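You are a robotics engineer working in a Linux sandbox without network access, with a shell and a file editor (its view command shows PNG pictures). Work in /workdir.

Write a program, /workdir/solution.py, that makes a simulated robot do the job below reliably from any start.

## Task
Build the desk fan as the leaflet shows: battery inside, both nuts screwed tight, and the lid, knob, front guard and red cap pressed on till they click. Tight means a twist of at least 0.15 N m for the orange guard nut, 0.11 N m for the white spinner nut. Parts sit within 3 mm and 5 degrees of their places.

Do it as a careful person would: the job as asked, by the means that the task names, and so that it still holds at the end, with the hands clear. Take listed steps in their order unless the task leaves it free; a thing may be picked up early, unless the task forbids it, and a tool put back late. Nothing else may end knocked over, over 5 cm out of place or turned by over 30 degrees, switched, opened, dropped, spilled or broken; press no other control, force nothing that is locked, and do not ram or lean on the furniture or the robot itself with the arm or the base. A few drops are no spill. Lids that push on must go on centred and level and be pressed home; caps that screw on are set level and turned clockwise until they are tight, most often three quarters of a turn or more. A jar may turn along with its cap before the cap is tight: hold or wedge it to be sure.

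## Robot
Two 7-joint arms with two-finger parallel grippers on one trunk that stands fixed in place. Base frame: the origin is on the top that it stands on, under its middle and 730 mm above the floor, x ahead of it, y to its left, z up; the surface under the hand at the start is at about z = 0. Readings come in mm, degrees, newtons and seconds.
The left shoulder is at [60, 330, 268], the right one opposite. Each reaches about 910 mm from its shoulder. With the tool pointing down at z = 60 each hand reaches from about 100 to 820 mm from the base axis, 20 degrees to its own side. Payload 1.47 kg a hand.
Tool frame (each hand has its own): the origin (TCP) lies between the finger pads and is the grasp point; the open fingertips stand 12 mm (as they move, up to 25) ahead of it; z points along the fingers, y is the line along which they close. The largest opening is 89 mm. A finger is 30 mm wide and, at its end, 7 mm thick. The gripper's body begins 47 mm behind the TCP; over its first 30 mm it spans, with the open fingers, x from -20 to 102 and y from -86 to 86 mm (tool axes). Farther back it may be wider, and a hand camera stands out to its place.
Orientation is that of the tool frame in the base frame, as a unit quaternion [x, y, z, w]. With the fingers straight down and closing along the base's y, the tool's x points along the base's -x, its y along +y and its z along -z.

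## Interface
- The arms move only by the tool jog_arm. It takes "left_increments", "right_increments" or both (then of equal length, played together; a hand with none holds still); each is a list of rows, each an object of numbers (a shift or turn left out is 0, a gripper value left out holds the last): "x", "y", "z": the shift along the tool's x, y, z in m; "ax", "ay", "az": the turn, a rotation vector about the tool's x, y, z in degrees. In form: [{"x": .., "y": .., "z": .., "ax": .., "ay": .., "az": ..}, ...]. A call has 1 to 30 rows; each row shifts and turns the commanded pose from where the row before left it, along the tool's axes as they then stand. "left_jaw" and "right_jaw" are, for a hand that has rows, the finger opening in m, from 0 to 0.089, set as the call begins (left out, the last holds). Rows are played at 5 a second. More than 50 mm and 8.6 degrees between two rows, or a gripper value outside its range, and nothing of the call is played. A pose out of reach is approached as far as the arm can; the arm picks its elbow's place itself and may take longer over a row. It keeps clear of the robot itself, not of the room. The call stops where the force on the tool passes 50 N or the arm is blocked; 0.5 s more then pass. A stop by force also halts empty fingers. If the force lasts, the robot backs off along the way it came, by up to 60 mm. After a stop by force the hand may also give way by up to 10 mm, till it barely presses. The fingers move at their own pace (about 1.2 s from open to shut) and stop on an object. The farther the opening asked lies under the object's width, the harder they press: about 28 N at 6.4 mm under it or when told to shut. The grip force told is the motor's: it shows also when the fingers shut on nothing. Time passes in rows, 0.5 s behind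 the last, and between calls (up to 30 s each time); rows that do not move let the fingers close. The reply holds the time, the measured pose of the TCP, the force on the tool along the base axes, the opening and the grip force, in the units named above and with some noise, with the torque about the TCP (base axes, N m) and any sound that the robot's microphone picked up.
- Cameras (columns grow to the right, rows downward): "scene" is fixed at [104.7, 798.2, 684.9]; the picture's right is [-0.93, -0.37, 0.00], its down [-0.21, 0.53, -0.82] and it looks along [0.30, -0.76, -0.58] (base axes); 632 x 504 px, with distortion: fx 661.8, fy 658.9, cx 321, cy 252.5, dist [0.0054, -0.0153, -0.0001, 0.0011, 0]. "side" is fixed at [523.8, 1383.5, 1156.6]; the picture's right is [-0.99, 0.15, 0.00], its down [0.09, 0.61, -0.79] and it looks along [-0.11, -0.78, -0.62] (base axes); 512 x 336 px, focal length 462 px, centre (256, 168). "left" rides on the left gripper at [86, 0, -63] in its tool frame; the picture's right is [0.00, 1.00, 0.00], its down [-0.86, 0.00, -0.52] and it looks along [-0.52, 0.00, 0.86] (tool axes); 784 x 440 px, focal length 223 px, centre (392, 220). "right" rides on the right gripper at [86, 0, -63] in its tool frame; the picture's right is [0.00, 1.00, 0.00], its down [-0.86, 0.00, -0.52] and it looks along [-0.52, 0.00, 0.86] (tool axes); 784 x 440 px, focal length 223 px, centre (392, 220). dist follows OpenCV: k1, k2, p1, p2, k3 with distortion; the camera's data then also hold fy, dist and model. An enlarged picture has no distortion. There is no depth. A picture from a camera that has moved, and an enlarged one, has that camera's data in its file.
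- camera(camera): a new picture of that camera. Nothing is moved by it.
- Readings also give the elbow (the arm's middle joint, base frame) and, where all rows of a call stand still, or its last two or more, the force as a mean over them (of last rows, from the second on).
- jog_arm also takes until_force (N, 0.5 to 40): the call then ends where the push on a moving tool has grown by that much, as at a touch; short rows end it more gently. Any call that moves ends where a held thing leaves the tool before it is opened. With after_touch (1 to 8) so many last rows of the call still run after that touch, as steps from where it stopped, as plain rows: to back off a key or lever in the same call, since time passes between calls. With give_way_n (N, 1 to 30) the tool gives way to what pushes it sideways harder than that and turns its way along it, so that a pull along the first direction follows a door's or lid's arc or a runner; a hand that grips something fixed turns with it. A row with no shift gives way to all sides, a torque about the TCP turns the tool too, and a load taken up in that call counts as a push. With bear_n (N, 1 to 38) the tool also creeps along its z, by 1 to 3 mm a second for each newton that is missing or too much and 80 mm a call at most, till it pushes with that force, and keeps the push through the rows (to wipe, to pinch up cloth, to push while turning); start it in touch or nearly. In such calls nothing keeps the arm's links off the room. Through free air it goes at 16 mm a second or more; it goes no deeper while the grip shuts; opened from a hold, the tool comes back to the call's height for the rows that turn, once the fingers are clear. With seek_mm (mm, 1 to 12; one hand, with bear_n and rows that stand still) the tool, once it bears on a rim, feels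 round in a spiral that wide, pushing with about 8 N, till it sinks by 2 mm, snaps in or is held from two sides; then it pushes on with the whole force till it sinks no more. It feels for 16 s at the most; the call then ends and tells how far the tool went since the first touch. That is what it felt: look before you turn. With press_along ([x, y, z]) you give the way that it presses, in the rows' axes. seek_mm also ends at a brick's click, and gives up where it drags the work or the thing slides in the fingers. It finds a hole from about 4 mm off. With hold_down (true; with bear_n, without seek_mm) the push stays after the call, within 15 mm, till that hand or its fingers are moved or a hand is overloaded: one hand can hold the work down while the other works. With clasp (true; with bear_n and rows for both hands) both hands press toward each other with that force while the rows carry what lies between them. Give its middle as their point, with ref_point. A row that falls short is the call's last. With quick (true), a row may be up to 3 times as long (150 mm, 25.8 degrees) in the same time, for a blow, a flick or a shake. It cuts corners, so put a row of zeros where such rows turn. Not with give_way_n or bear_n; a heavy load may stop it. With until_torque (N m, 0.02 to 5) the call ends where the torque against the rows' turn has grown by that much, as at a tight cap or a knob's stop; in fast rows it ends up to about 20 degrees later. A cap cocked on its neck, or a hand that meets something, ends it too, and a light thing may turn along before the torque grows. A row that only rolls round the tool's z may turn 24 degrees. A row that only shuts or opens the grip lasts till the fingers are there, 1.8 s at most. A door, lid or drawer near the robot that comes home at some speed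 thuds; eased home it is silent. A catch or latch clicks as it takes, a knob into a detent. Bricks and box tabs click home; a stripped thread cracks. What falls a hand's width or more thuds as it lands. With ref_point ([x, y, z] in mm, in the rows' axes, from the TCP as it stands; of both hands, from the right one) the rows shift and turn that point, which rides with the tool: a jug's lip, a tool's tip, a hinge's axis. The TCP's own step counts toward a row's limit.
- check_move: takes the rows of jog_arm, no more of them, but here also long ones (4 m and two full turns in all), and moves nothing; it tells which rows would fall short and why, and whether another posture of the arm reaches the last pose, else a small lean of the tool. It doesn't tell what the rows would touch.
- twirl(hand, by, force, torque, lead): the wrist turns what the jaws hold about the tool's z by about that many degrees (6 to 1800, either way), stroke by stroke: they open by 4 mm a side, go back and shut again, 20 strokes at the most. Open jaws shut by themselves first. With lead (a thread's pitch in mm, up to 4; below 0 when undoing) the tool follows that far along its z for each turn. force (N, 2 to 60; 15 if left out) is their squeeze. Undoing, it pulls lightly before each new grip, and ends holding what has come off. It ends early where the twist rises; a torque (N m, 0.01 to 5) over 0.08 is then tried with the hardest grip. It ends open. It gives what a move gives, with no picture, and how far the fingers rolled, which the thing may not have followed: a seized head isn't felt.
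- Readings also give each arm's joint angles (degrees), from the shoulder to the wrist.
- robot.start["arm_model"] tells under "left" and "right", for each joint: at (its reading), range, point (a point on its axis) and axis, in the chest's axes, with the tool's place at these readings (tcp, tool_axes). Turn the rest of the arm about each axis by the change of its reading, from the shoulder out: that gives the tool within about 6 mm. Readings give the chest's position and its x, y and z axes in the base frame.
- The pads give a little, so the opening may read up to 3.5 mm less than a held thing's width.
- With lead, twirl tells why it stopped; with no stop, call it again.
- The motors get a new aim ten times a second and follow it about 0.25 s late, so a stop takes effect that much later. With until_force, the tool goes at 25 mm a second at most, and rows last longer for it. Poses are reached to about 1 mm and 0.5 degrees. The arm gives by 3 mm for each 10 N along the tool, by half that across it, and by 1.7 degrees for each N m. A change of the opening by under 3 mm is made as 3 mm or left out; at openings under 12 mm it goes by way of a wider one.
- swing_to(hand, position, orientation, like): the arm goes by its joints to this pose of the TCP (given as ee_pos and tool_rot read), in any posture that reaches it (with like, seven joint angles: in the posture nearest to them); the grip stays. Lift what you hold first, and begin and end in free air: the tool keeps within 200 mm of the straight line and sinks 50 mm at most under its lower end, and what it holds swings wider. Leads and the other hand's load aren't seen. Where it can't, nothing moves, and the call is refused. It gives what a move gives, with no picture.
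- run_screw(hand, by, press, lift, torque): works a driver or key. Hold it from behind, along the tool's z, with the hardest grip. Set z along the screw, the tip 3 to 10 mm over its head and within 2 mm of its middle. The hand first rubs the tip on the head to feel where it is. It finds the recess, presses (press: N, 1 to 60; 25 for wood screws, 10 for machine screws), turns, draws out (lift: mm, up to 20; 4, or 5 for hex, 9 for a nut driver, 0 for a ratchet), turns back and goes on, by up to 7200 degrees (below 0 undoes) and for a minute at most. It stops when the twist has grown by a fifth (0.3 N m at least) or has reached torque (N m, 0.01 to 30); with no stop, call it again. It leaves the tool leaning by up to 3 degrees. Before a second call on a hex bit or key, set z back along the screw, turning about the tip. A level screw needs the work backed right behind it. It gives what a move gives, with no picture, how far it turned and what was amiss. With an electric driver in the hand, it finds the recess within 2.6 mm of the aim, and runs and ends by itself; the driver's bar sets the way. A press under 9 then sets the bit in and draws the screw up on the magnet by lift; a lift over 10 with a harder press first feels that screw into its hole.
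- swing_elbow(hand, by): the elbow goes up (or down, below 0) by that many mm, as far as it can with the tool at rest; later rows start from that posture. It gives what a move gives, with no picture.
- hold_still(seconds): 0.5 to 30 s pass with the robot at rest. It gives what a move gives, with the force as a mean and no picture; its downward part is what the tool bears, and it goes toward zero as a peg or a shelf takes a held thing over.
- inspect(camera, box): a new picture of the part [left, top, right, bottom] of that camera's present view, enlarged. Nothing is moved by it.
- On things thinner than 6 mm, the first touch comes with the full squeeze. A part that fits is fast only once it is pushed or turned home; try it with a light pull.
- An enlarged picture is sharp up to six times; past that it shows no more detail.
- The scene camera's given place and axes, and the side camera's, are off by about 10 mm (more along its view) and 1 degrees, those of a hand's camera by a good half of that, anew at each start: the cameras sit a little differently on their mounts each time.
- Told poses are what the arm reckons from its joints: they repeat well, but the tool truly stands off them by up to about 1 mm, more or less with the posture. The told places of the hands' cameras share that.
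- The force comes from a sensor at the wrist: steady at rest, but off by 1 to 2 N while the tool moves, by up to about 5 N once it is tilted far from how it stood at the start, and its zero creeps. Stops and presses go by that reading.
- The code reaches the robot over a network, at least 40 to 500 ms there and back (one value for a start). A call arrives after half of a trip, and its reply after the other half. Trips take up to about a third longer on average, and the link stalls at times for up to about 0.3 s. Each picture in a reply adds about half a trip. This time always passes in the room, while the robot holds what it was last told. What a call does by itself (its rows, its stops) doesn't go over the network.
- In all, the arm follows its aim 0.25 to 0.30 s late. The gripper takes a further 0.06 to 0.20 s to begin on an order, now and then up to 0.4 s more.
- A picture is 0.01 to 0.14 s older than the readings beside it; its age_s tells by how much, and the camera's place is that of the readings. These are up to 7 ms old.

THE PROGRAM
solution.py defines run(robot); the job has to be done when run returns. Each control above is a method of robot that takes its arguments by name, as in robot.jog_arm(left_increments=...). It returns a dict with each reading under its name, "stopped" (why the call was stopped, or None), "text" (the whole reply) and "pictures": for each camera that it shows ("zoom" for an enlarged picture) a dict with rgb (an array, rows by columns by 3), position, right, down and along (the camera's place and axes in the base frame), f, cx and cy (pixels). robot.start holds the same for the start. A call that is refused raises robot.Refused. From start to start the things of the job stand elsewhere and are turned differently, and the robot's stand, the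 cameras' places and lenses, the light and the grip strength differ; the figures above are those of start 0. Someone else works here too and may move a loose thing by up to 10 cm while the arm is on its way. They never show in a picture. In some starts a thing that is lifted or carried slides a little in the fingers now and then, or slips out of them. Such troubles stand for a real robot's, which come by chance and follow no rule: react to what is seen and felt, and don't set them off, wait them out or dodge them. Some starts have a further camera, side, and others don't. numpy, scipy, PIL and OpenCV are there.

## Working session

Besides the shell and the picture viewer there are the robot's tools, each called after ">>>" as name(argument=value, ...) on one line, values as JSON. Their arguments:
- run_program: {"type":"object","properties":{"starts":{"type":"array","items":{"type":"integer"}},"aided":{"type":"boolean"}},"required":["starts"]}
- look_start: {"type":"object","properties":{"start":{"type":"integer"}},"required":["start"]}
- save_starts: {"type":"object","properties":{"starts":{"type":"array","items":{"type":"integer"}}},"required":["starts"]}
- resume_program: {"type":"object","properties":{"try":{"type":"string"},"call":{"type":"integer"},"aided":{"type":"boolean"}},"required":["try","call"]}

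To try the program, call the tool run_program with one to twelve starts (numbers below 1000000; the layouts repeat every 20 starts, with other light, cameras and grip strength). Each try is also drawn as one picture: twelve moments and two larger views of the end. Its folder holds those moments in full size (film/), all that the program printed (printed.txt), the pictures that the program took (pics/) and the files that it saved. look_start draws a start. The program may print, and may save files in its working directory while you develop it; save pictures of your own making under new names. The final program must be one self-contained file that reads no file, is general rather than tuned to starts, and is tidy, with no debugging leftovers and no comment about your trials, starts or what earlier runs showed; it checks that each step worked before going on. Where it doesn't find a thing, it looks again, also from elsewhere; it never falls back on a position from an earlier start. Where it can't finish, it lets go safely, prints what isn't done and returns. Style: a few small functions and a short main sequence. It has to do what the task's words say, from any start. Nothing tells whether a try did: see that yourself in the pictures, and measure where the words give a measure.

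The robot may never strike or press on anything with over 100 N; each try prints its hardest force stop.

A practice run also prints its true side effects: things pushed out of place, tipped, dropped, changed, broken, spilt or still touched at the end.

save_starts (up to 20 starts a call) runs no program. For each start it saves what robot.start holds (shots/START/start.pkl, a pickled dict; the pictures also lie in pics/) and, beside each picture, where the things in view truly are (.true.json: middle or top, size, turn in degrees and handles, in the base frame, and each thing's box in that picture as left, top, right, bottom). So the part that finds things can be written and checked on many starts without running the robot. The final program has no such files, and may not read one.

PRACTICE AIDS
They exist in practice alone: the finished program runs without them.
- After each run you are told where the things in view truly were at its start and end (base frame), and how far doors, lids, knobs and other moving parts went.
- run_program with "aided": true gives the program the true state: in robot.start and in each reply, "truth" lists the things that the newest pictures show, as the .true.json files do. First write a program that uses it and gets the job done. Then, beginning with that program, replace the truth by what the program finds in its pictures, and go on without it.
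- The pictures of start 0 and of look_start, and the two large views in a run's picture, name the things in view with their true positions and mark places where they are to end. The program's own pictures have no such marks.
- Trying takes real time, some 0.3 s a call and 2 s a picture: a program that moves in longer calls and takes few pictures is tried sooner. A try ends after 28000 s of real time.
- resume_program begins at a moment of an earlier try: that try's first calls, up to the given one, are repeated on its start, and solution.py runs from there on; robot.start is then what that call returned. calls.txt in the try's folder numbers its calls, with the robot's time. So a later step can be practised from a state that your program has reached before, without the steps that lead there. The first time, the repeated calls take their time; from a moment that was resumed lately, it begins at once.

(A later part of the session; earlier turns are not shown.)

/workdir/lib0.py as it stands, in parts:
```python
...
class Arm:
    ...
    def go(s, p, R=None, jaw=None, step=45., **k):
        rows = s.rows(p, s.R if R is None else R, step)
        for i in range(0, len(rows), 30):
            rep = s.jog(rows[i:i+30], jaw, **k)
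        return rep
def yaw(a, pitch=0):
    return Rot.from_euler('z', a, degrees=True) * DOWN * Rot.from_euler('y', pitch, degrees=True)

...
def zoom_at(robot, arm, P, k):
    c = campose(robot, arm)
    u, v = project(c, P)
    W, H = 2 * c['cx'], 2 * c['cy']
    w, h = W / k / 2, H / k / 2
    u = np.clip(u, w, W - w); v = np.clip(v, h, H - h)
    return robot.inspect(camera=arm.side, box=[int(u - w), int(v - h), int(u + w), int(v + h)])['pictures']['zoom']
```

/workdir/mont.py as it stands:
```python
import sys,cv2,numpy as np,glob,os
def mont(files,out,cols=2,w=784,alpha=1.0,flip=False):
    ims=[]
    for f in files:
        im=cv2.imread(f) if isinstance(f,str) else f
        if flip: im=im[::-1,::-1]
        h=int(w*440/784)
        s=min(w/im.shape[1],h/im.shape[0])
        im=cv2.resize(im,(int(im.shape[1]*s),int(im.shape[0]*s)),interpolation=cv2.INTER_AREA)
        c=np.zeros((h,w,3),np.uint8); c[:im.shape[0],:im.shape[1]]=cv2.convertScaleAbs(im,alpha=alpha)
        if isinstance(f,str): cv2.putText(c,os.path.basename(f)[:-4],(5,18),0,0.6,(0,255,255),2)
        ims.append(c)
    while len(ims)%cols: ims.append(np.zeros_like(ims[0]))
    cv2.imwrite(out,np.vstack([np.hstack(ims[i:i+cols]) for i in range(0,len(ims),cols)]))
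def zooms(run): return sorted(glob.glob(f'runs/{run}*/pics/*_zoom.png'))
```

View /workdir/v/a.png

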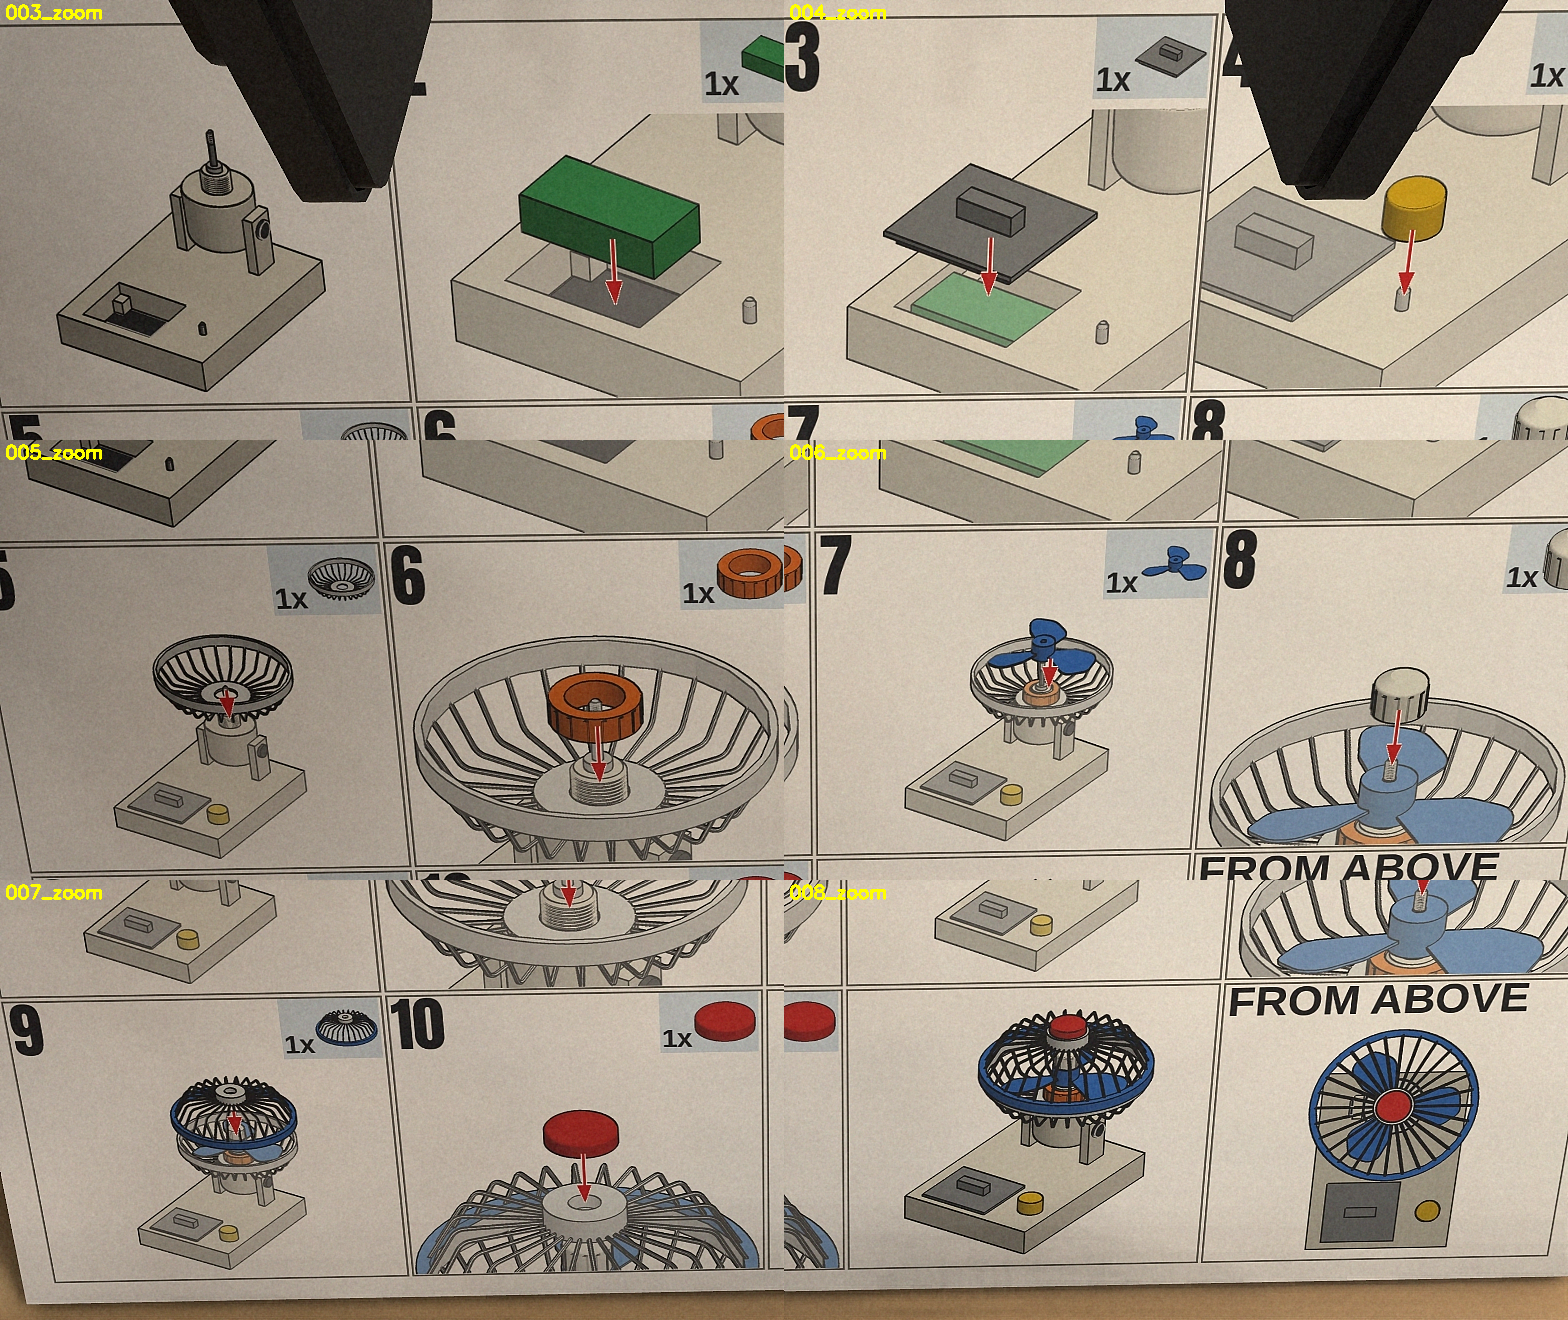

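View /workdir/v/b.png

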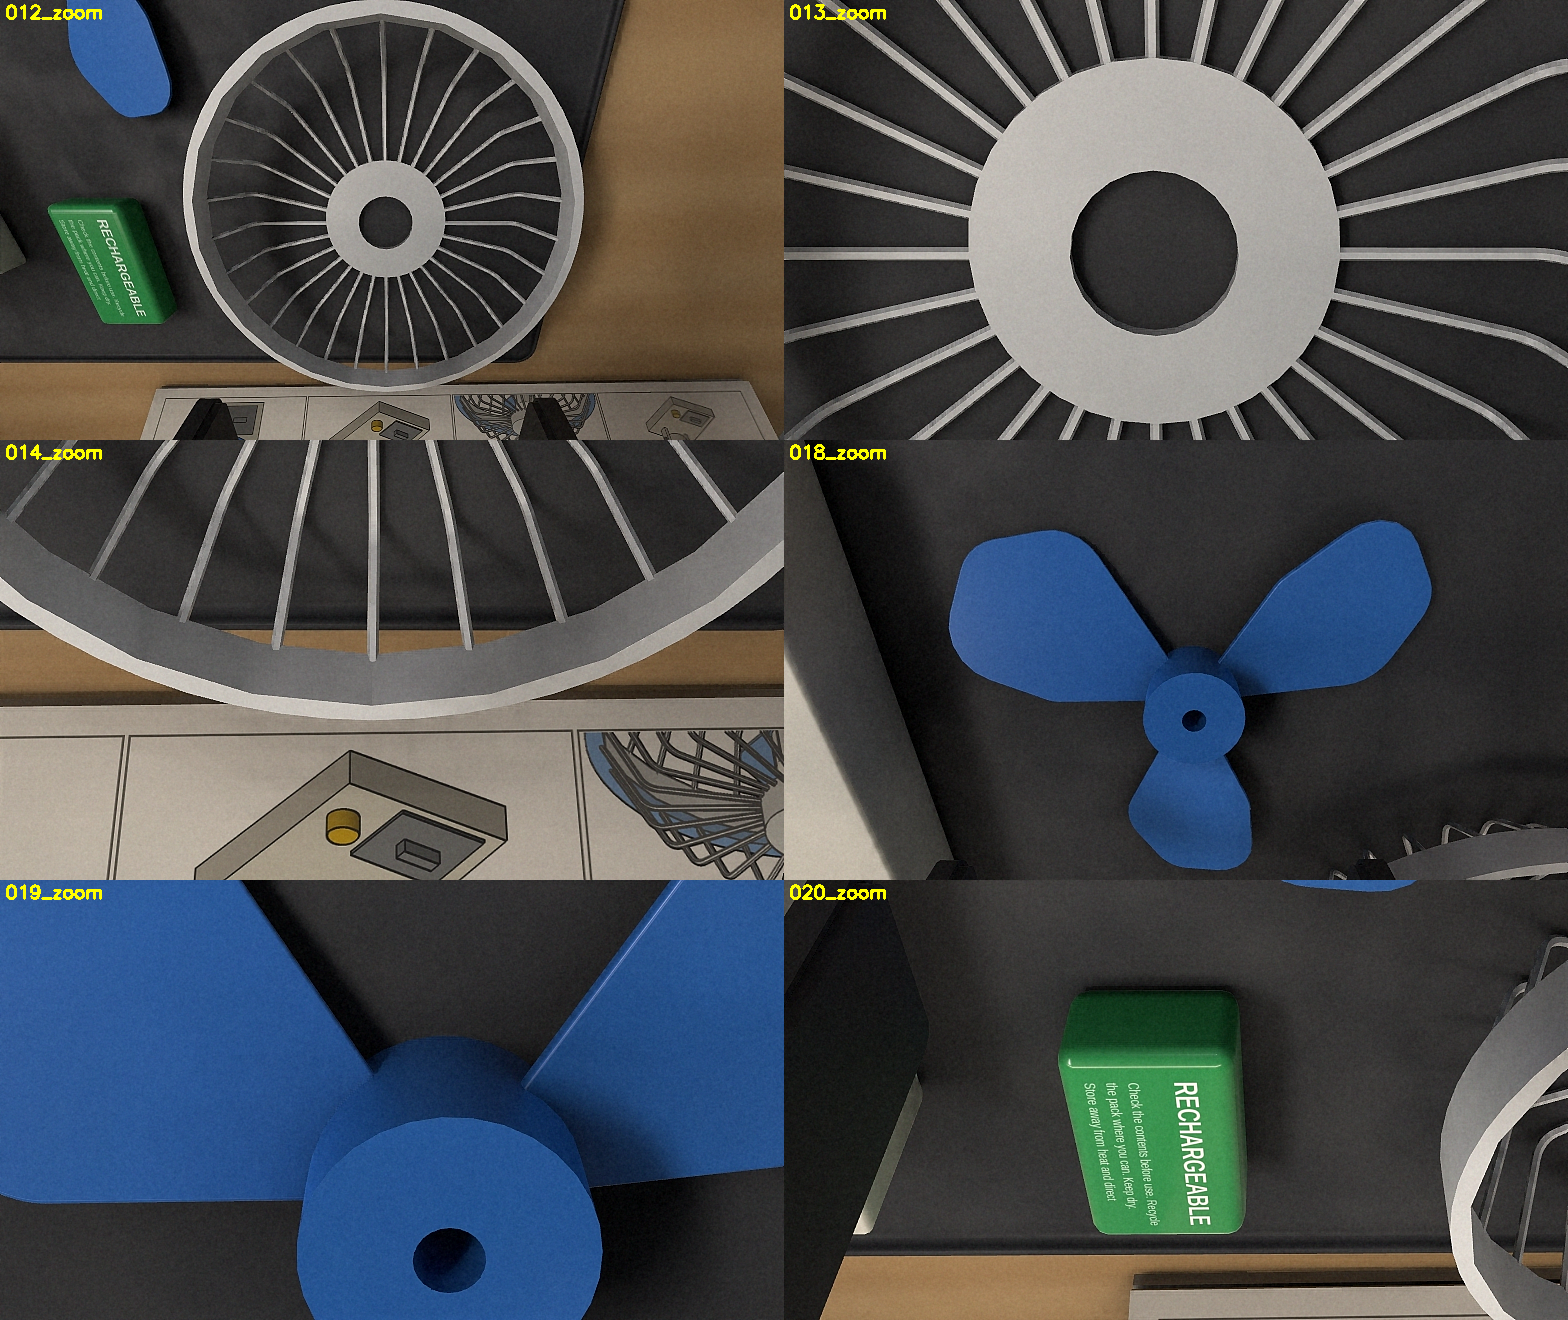

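View /workdir/v/c.png

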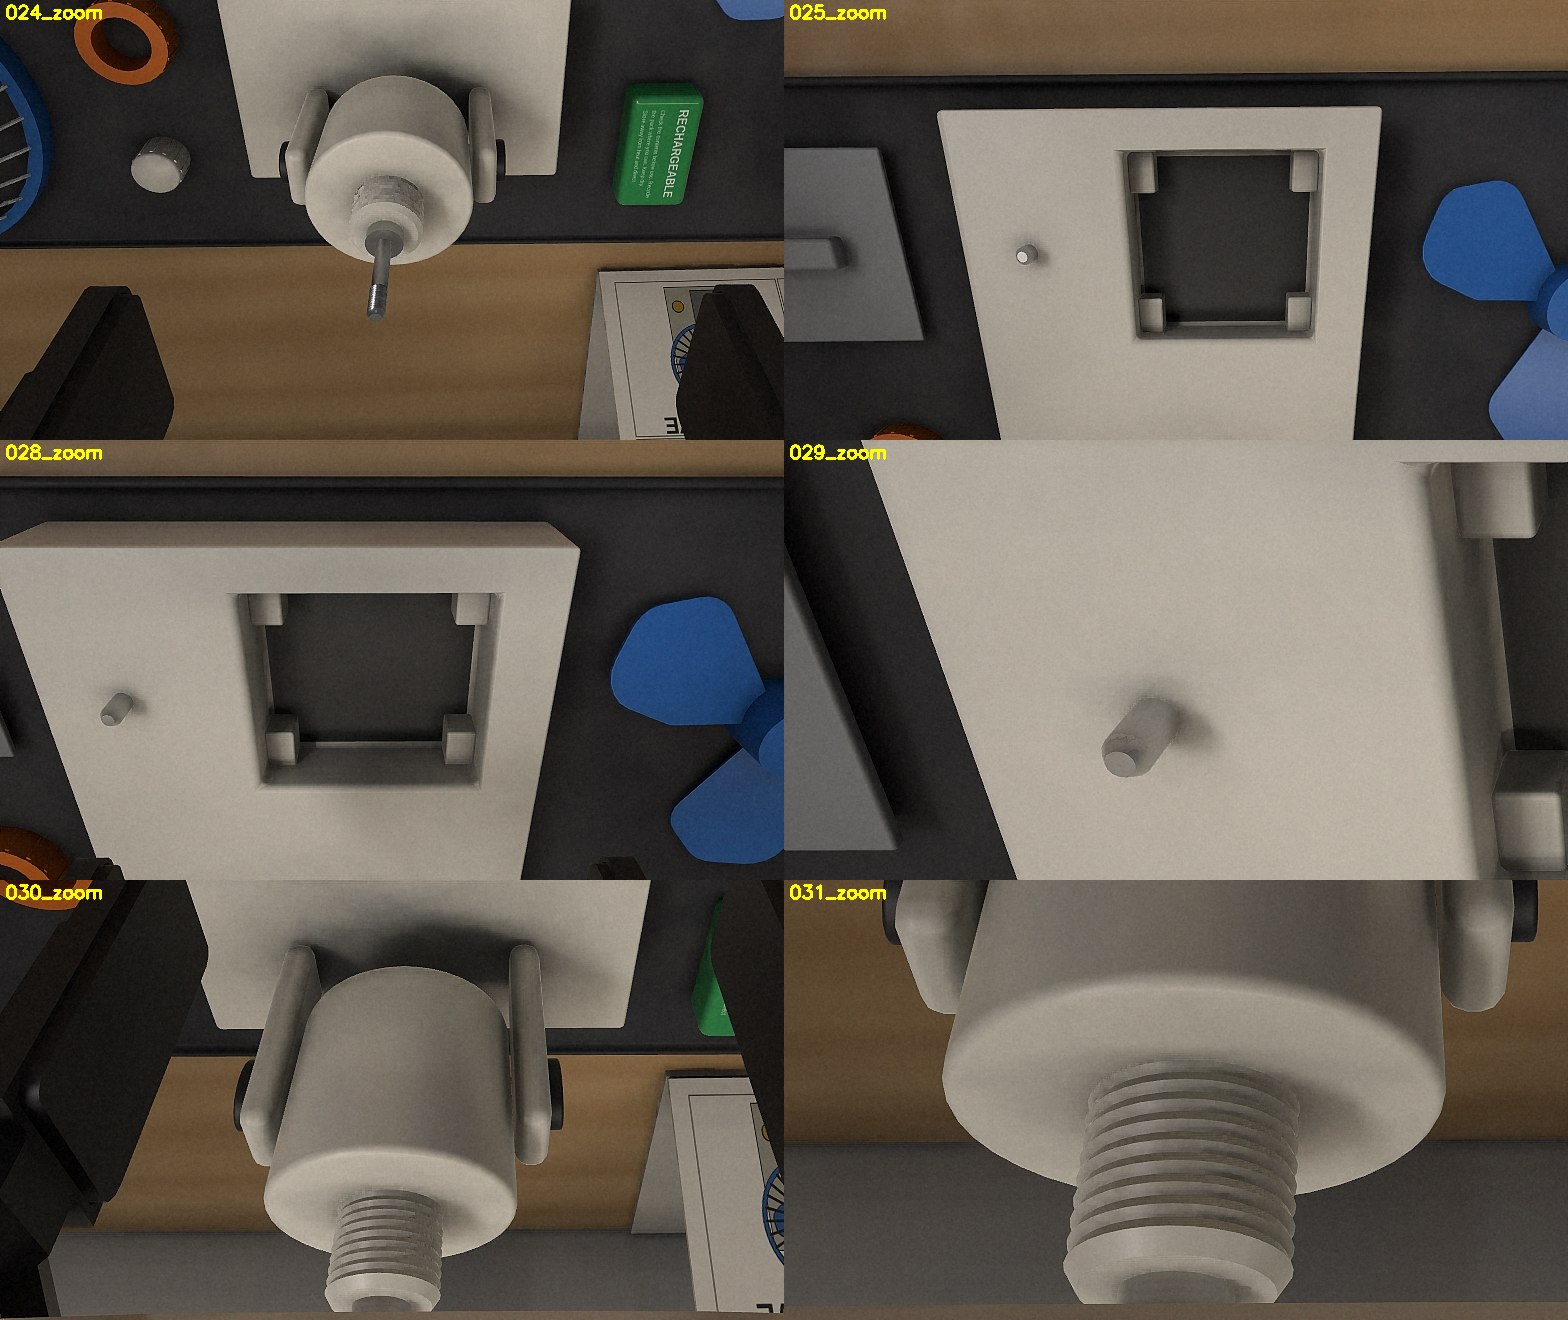

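View /workdir/v/d.png

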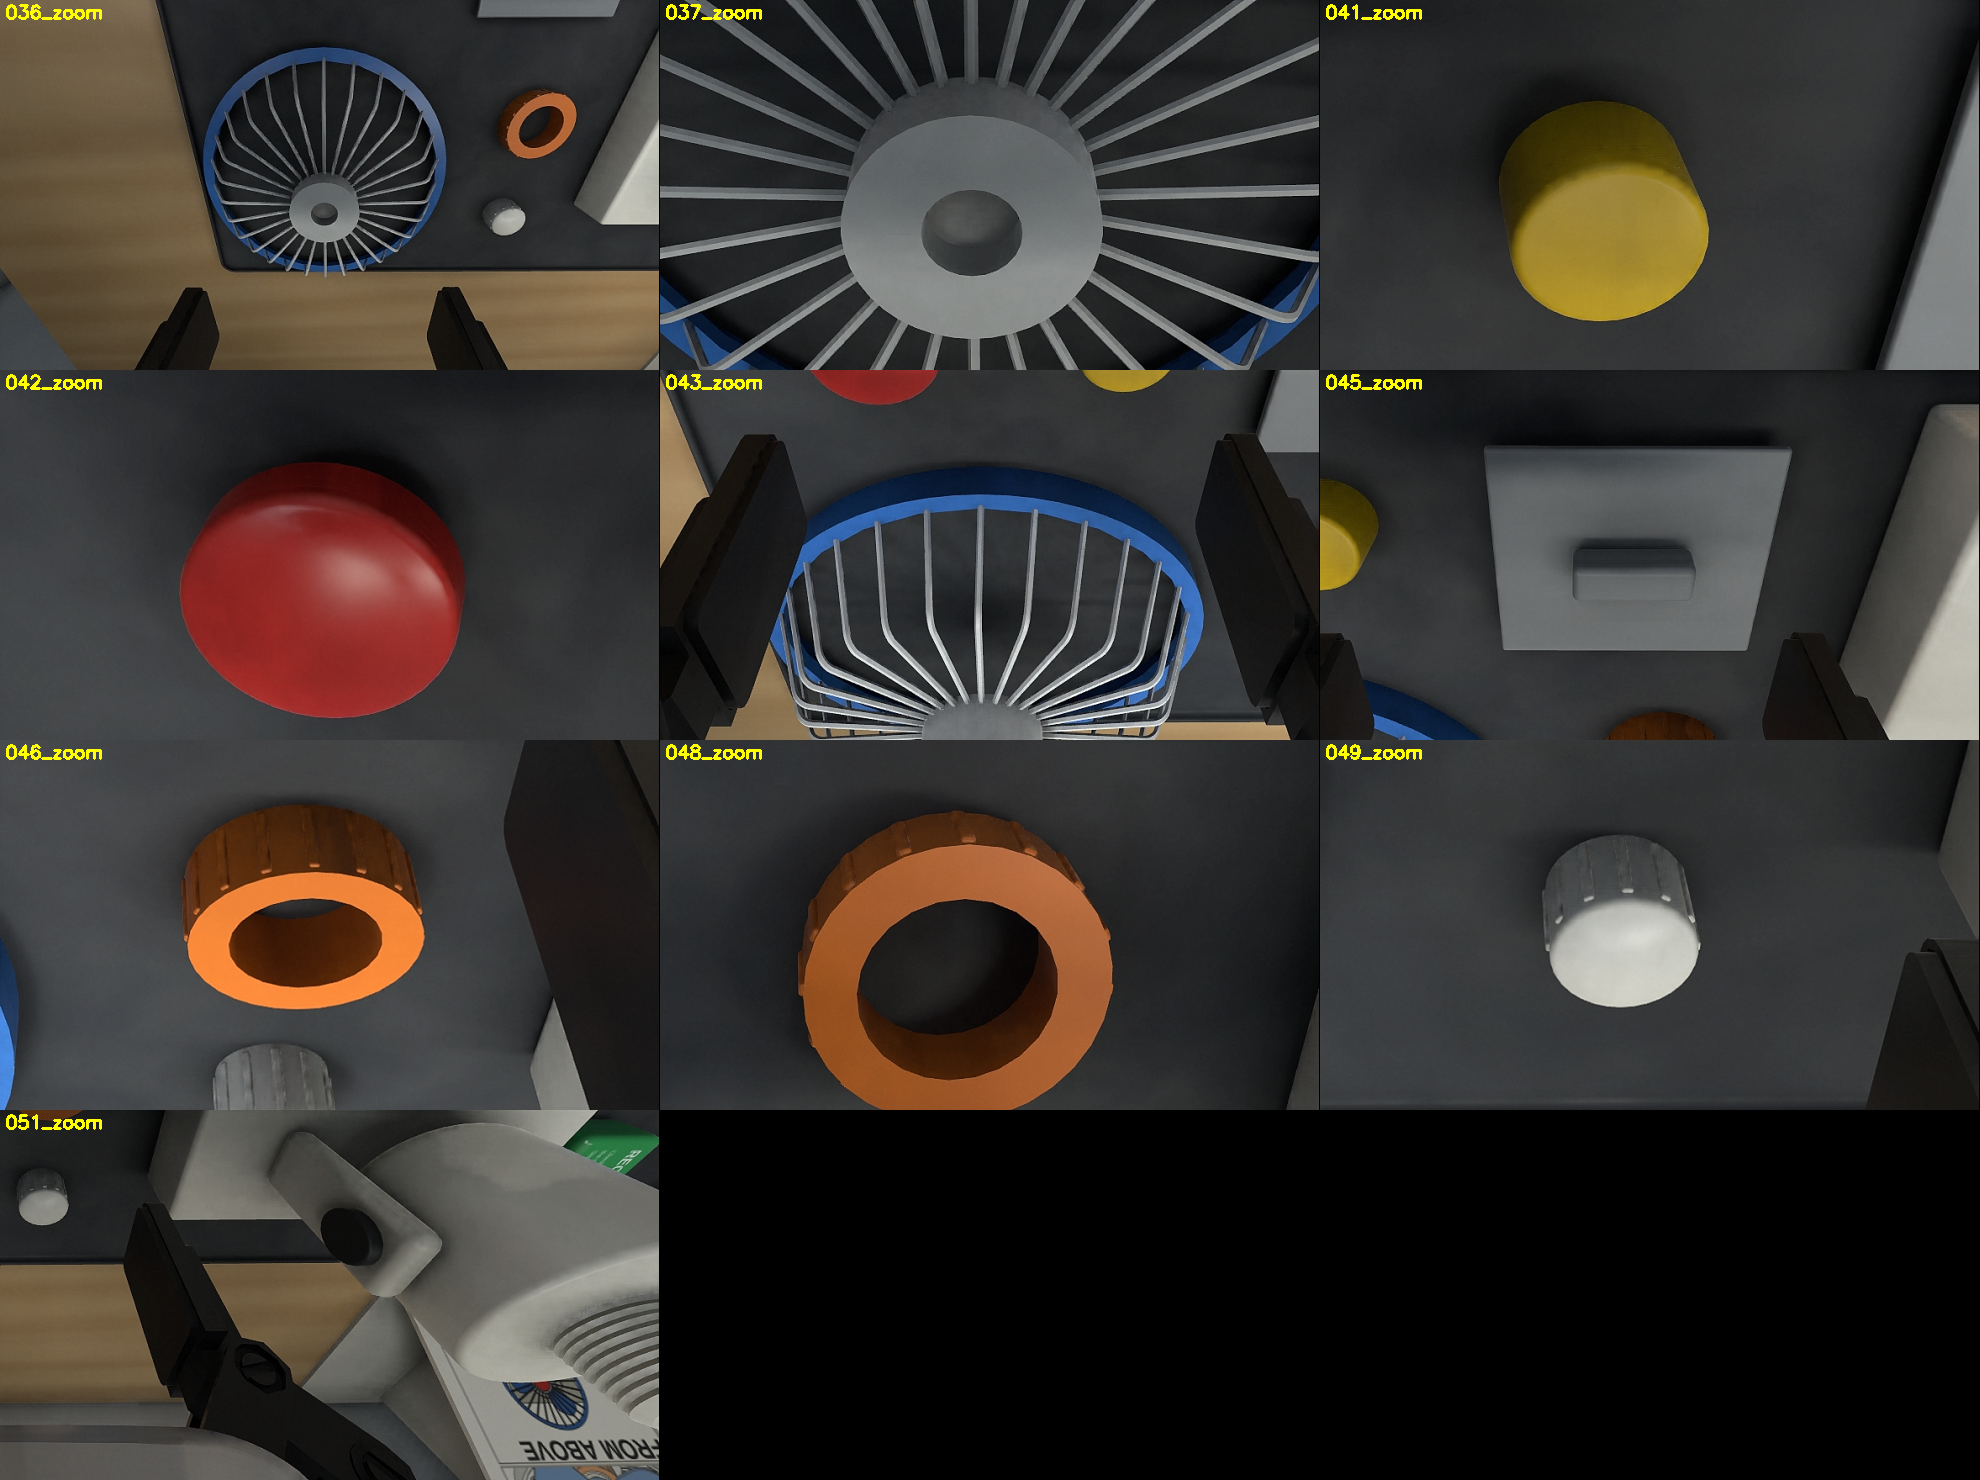

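```bash
cd /workdir; python3 -c "
import pickle,numpy as np
from scipy.spatial.transform import Rotation as Rot
np.set_printoptions(precision=2,suppress=True,linewidth=200)
for s in range(20):
    d=pickle.load(open(f'shots/{s}/start.pkl','rb'))
    out=[]
    for h in ('left','right'):
        p=d['pictures'][h]; R=Rot.from_quat(d[h+'_tool_rot'])
        out+=[R.inv().apply(p['position']-d[h+'_ee_pos']),R.inv().apply(p['along']),p['f'],p['rgb'].shape[:2],p.get('dist'),np.round(d[h+'_joint angles'])]
    print(s,*out)
"
cat lib0.py > solution.py; cat >> solution.py <<'EOF'

def look(robot, arm, P, a, h, k, back=0.6):
    """camera h above P, tool yaw a"""
    R = yaw(a)
    ex = R.apply([1, 0, 0])
    cam = np.array(P, float) + ex * back * h + [0, 0, h]
    tcp = cam - R.apply([86, 0, -63])
    arm.go(tcp, R)
    if arm.rep['stopped']: print('STOP', arm.rep['stopped'])
    print(arm.side, a, arm.p, tcp, arm.rep[arm.side + '_joint angles'], arm.rep.get(arm.side + " joints allow a turn about the tool's z of"))
    return zoom_at(robot, arm, P, k)

def run(robot):
    L = Arm(robot, 'left'); R = Arm(robot, 'right')
    L.go([350, 330, 330], yaw(0))
    R.go([350, -200, 330], yaw(0))
    for a in (0, 60, 120, 180, 240, 300):
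        look(robot, R, [334, -50, 34], a, 270, 1.8, 0.4)
        zoom_at(robot, R, [390, -50, 130], 5)
        zoom_at(robot, R, [275, -50, 34], 4)
        zoom_at(robot, R, [274, -202, 15], 5)
        zoom_at(robot, R, [410, -185, 15], 6)
        zoom_at(robot, R, [290, 111, 15], 4)
        zoom_at(robot, R, [439, 85, 15], 6)
    for a in (300, 240, 180, 120, 60, 0):
        look(robot, R, [330, -330, 20], a, 200, 1.8, 0.4)
        zoom_at(robot, R, [416, -332, 40], 2.5)
        zoom_at(robot, R, [264, -325, 15], 5)
EOF
```

```text
0 [ 84.87   0.7  -63.77] [-0.52  0.    0.86] 222.8 (440, 784) None [  42.   -5.    1.  102.    0.   83. -137.] [ 86.6  -1.  -62.7] [-0.52  0.    0.86] 222.8 (440, 784) None [  68.  -36.  -55.  126.  -29.   78. -154.]
1 [ 87.2  -0.2 -63.5] [-0.52 -0.    0.86] 222.8 (440, 784) None [  20.   20.   20.   80.   -7.   82. -141.] [ 85.4   0.2 -62.6] [-0.52 -0.    0.86] 222.8 (440, 784) None [-55. -38.  25. 124.  15.  92. 146.]
2 [ 84.87  -0.51 -63.87] [-0.52 -0.    0.85] 222.8 (440, 784) None [  40.  -11.   -1.  116.   -0.   75. -141.] [ 88.5  -0.3 -61.9] [-0.52 -0.    0.85] 222.8 (440, 784) None [  66.  -54.  -36.  129.  -29.   98. -141.]
3 [ 85.5  -0.9 -63.9] [-0.52  0.    0.86] 222.8 (440, 784) None [  54.  -22.  -17.  122.   -6.   79. -141.] [ 87.27   0.33 -62.67] [-0.52 -0.    0.86] 222.8 (440, 784) None [  76.  -40.  -42.  121.  -26.   91. -139.]
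4 [ 86.1   0.7 -63.4] [-0.52 -0.    0.86] 222.8 (440, 784) None [  50.  -18.  -12.  114.   -4.   83. -141.] [ 85.3   -0.82 -62.1 ] [-0.52  0.    0.86] 222.8 (440, 784) None [  59.  -42.  -23.  125.  -15.   95. -139.]
5 [ 86.8   0.9 -63.5] [-0.52  0.    0.86] 222.8 (440, 784) None [  31.   10.   11.   92.   -2.   79. -138.] [ 85.5   -0.28 -62.9 ] [-0.52  0.    0.85] 222.8 (440, 784) None [  66.  -53.  -35.  126.  -27.  100. -142.]
6 [ 85.73   1.1  -63.23] [-0.52 -0.    0.86] 222.8 (440, 784) None [  32.   -8.    8.  108.    1.   80. -140.] [ 86.   -1.1 -62.9] [-0.52  0.    0.86] 222.8 (440, 784) None [  62.  -42.  -24.  125.  -16.   94. -138.]
7 [ 87.2  -0.4 -63.6] [-0.52  0.    0.86] 222.8 (440, 784) None [  60.  -20.  -21.  113.   -7.   86. -139.] [ 85.58   0.73 -62.77] [-0.52  0.    0.86] 222.8 (440, 784) None [  79.  -35.  -46.  124.  -25.   82. -138.]
8 [ 86.6  -1.1 -63.9] [-0.52 -0.    0.86] 222.8 (440, 784) None [  38.    4.   11.   97.   -1.   79. -131.] [ 86.3    1.03 -62.6 ] [-0.52 -0.    0.86] 222.8 (440, 784) None [-57. -33.  38. 129.  20.  78. 153.]
9 [ 85.4   -0.27 -63.3 ] [-0.52 -0.    0.86] 222.8 (440, 784) None [  46.  -11.   -6.  120.   -1.   71. -140.] [ 87.1   -0.33 -62.8 ] [-0.52  0.    0.86] 222.8 (440, 784) None [  63.  -37.  -25.  126.  -15.   88. -138.]
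10 [ 87.5   0.3 -62.3] [-0.52 -0.    0.86] 222.8 (440, 784) None [  18.    2.   12.  108.   -0.   70. -151.] [ 86.8  -0.7 -62.8] [-0.52  0.    0.86] 222.8 (440, 784) None [  62.  -35.  -25.  126.  -14.   87. -138.]
11 [ 85.9   1.  -63.6] [-0.52 -0.    0.86] 222.8 (440, 784) None [  37.   -8.    4.  110.    0.   78. -140.] [ 86.13  -1.   -62.63] [-0.52 -0.    0.86] 222.8 (440, 784) None [-55. -37.  29. 126.  17.  88. 148.]
12 [ 87.13  -0.47 -64.03] [-0.52  0.    0.86] 222.8 (440, 784) None [  48.  -14.   -9.  116.   -2.   78. -141.] [ 85.67   0.85 -62.78] [-0.52  0.    0.86] 222.8 (440, 784) None [  71.  -50.  -42.  132.  -31.   90. -138.]
13 [ 85.4  -0.4 -63.5] [-0.52  0.    0.86] 222.8 (440, 784) None [  42.  -15.    6.  108.    2.   86. -132.] [ 86.8   0.  -63. ] [-0.52  0.    0.86] 222.8 (440, 784) None [-58. -34.  28. 126.  15.  85. 145.]
14 [ 85.5  -0.6 -63.7] [-0.52 -0.    0.86] 222.8 (440, 784) None [  40.  -11.  -13.  118.   -3.   73. -152.] [ 87.18   0.5  -62.57] [-0.52 -0.    0.86] 222.8 (440, 784) None [  71.  -47.  -42.  132.  -30.   87. -139.]
15 [ 86.5    0.33 -63.4 ] [-0.52 -0.    0.86] 222.8 (440, 784) None [  42.  -14.   -4.  121.   -1.   72. -142.] [ 85.87  -0.43 -62.67] [-0.52 -0.    0.86] 222.8 (440, 784) None [  71.  -50.  -42.  132.  -31.   90. -138.]
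16 [ 86.1   -0.65 -63.5 ] [-0.52 -0.    0.86] 222.8 (440, 784) None [  40.  -18.    6.  112.    2.   86. -134.] [ 86.52   0.65 -62.73] [-0.52  0.    0.86] 222.8 (440, 784) None [  69.  -30.  -56.  122.  -25.   77. -157.]
17 [ 86.8  -0.1 -63.5] [-0.52  0.    0.86] 222.8 (440, 784) None [  27.   -6.    2.  117.    0.   69. -151.] [ 85.6   0.2 -62.9] [-0.52  0.    0.86] 222.8 (440, 784) None [  63.  -34.  -25.  124.  -14.   88. -138.]
18 [ 85.6  -1.1 -63.4] [-0.52  0.    0.86] 222.8 (440, 784) None [  40.  -10.  -13.  118.   -2.   71. -151.] [ 87.    0.6 -62.2] [-0.52  0.    0.85] 222.8 (440, 784) None [  72.  -46.  -43.  131.  -29.   86. -139.]
19 [ 87.1  -0.6 -63.6] [-0.51  0.    0.86] 222.8 (440, 784) None [  48.  -14.   -9.  121.   -2.   74. -141.] [ 85.6    0.85 -62.8 ] [-0.52  0.    0.86] 222.8 (440, 784) None [  76.  -39.  -46.  129.  -27.   82. -138.]
```

>>> run_program(starts=[0], aided=true)

```text
start 0: the program ran to its end; ended at 45 s after 74 calls; force stops 0; side effects: none; picture: runs/004_start0/film.png
truly, at the start (base frame, mm): desk fan base middle [334.0, -50.0, 85.0], turned -90.0 degrees; green battery pack middle [439.0, 85.0, 14.0], turned 0.0 degrees; white rear guard middle [418.0, 232.0, 24.0], turned -90.0 degrees; blue fan blade middle [290.0, 111.0, 15.0], turned -120.0 degrees; grey battery lid middle [274.0, -202.0, 14.0], turned -90.0 degrees; yellow speed knob middle [264.0, -290.0, 13.0], turned -90.0 degrees; orange guard nut middle [374.0, -185.0, 11.0], turned -90.0 degrees; white spinner nut middle [449.0, -185.0, 15.0], turned -90.0 degrees; blue rimmed front guard middle [416.0, -332.0, 33.0], turned -90.0 degrees; red centre cap middle [264.0, -360.0, 13.0], turned -90.0 degrees; black parts tray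 middle [364.0, -50.0, 4.0], turned -90.0 degrees; fan leaflet middle [632.0, 278.0, 133.0], turned -89.0 degrees
truly, at the end (base frame, mm): desk fan base middle [334.0, -50.0, 85.0], turned -90.0 degrees; green battery pack middle [439.0, 85.0, 14.0], turned 0.0 degrees; white rear guard middle [418.0, 232.0, 24.0], turned -90.0 degrees; blue fan blade middle [290.0, 111.0, 15.0], turned -120.0 degrees; grey battery lid middle [274.0, -202.0, 14.0], turned -90.0 degrees; yellow speed knob middle [264.0, -290.0, 13.0], turned -90.0 degrees; orange guard nut middle [374.0, -185.0, 11.0], turned -90.0 degrees; white spinner nut middle [449.0, -185.0, 15.0], turned -90.0 degrees; blue rimmed front guard middle [416.0, -332.0, 33.0], turned -90.0 degrees; red centre cap middle [264.0, -360.0, 13.0], turned -90.0 degrees; black parts tray middle [364.0, -50.0, 4.0], turned -90.0 degrees; fan leaflet middle [632.0, 278.0, 133.0], turned -89.0 degrees
right 0 [312.4 -50.  240.9] [312. -50. 241.] [78.3, -20.6, -27.2, 133.0, -10.3, 66.0, -123.1] [310.0, -100.0]
right 60 [323.2 -69.8 240.6] [323.         -69.05255888 241.        ] [99.5, -30.5, -47.2, 133.6, -23.2, 69.7, -175.3] [360.0, -40.0]
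right 120 [338.3 -69.1 240.7] [345.         -69.05255888 241.        ] [175.3, -114.2, -33.8, 122.7, -82.3, 149.0, -175.2] [360.0, 0.0]
right 180 [338.6 -69.5 241.2] [356. -50. 241.] [175.3, -114.1, -33.8, 122.7, -82.3, 149.0, -175.2] [360.0, 0.0]
right 240 [338.5 -69.5 241.2] [345.         -30.94744112 241.        ] [175.3, -114.1, -33.8, 122.7, -82.3, 149.0, -175.2] [360.0, 0.0]
right 300 [324.  -30.7 240.9] [323.         -30.94744112 241.        ] [148.8, -75.5, -61.4, 123.1, -61.4, 104.6, -20.4] [230.0, -160.0]
right 300 [ 334.4 -334.6  156.1] [ 333.         -335.19615242  157.        ] [83.2, -97.2, -60.1, 152.7, -65.8, 109.7, -61.9] [350.0, -120.0]
right 240 [ 326.2 -335.7  157.5] [ 327.         -335.19615242  157.        ] [76.1, -88.2, -59.6, 154.9, -61.4, 100.9, -6.3] [290.0, -180.0]
right 180 [ 324.1 -330.6  156. ] [ 324. -330.  157.] [69.6, -77.5, -58.5, 156.5, -56.3, 90.2, 49.9] [230.0, -240.0]
right 120 [ 326.9 -324.3  157.1] [ 327.         -324.80384758  157.        ] [62.5, -65.7, -55.1, 157.6, -49.6, 79.1, 104.2] [170.0, -300.0]
right 60 [ 332.6 -324.9  157. ] [ 333.         -324.80384758  157.        ] [54.0, -53.5, -49.6, 157.6, -40.9, 69.7, 155.8] [110.0, -360.0]
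right 0 [ 336.1 -330.6  156.7] [ 336. -330.  157.] [-8.1, -34.7, 8.1, 159.7, 5.6, 55.2, 175.3] [50.0, -360.0]
```

```bash
cd /workdir; python3 -c "
from mont import *
z=zooms('004');print(len(z))
mont([z[i] for i in (0,7,14,35,1,8,15,36,2,9,16,37,3,10,17,38,4,11,18,39)],'v/a.png',cols=4,w=490)
print([os.path.basename(f)[:3] for f in z])
"; cat runs/004_start0/pics/004_zoom.json
```

```text
60
['005', '006', '007', '008', '009', '010', '011', '013', '014', '015', '016', '017', '018', '020', '022', '023', '024', '025', '026', '027', '028', '030', '031', '033', '034', '035', '036', '037', '039', '040', '041', '042', '043', '044', '045', '048', '049', '050', '051', '052', '053', '054', '056', '057', '058', '061', '062', '063', '065', '066', '067', '070', '071', '072', '074', '075', '076', '079', '080', '081']cat: runs/004_start0/pics/004_zoom.json: No such file or directory
```

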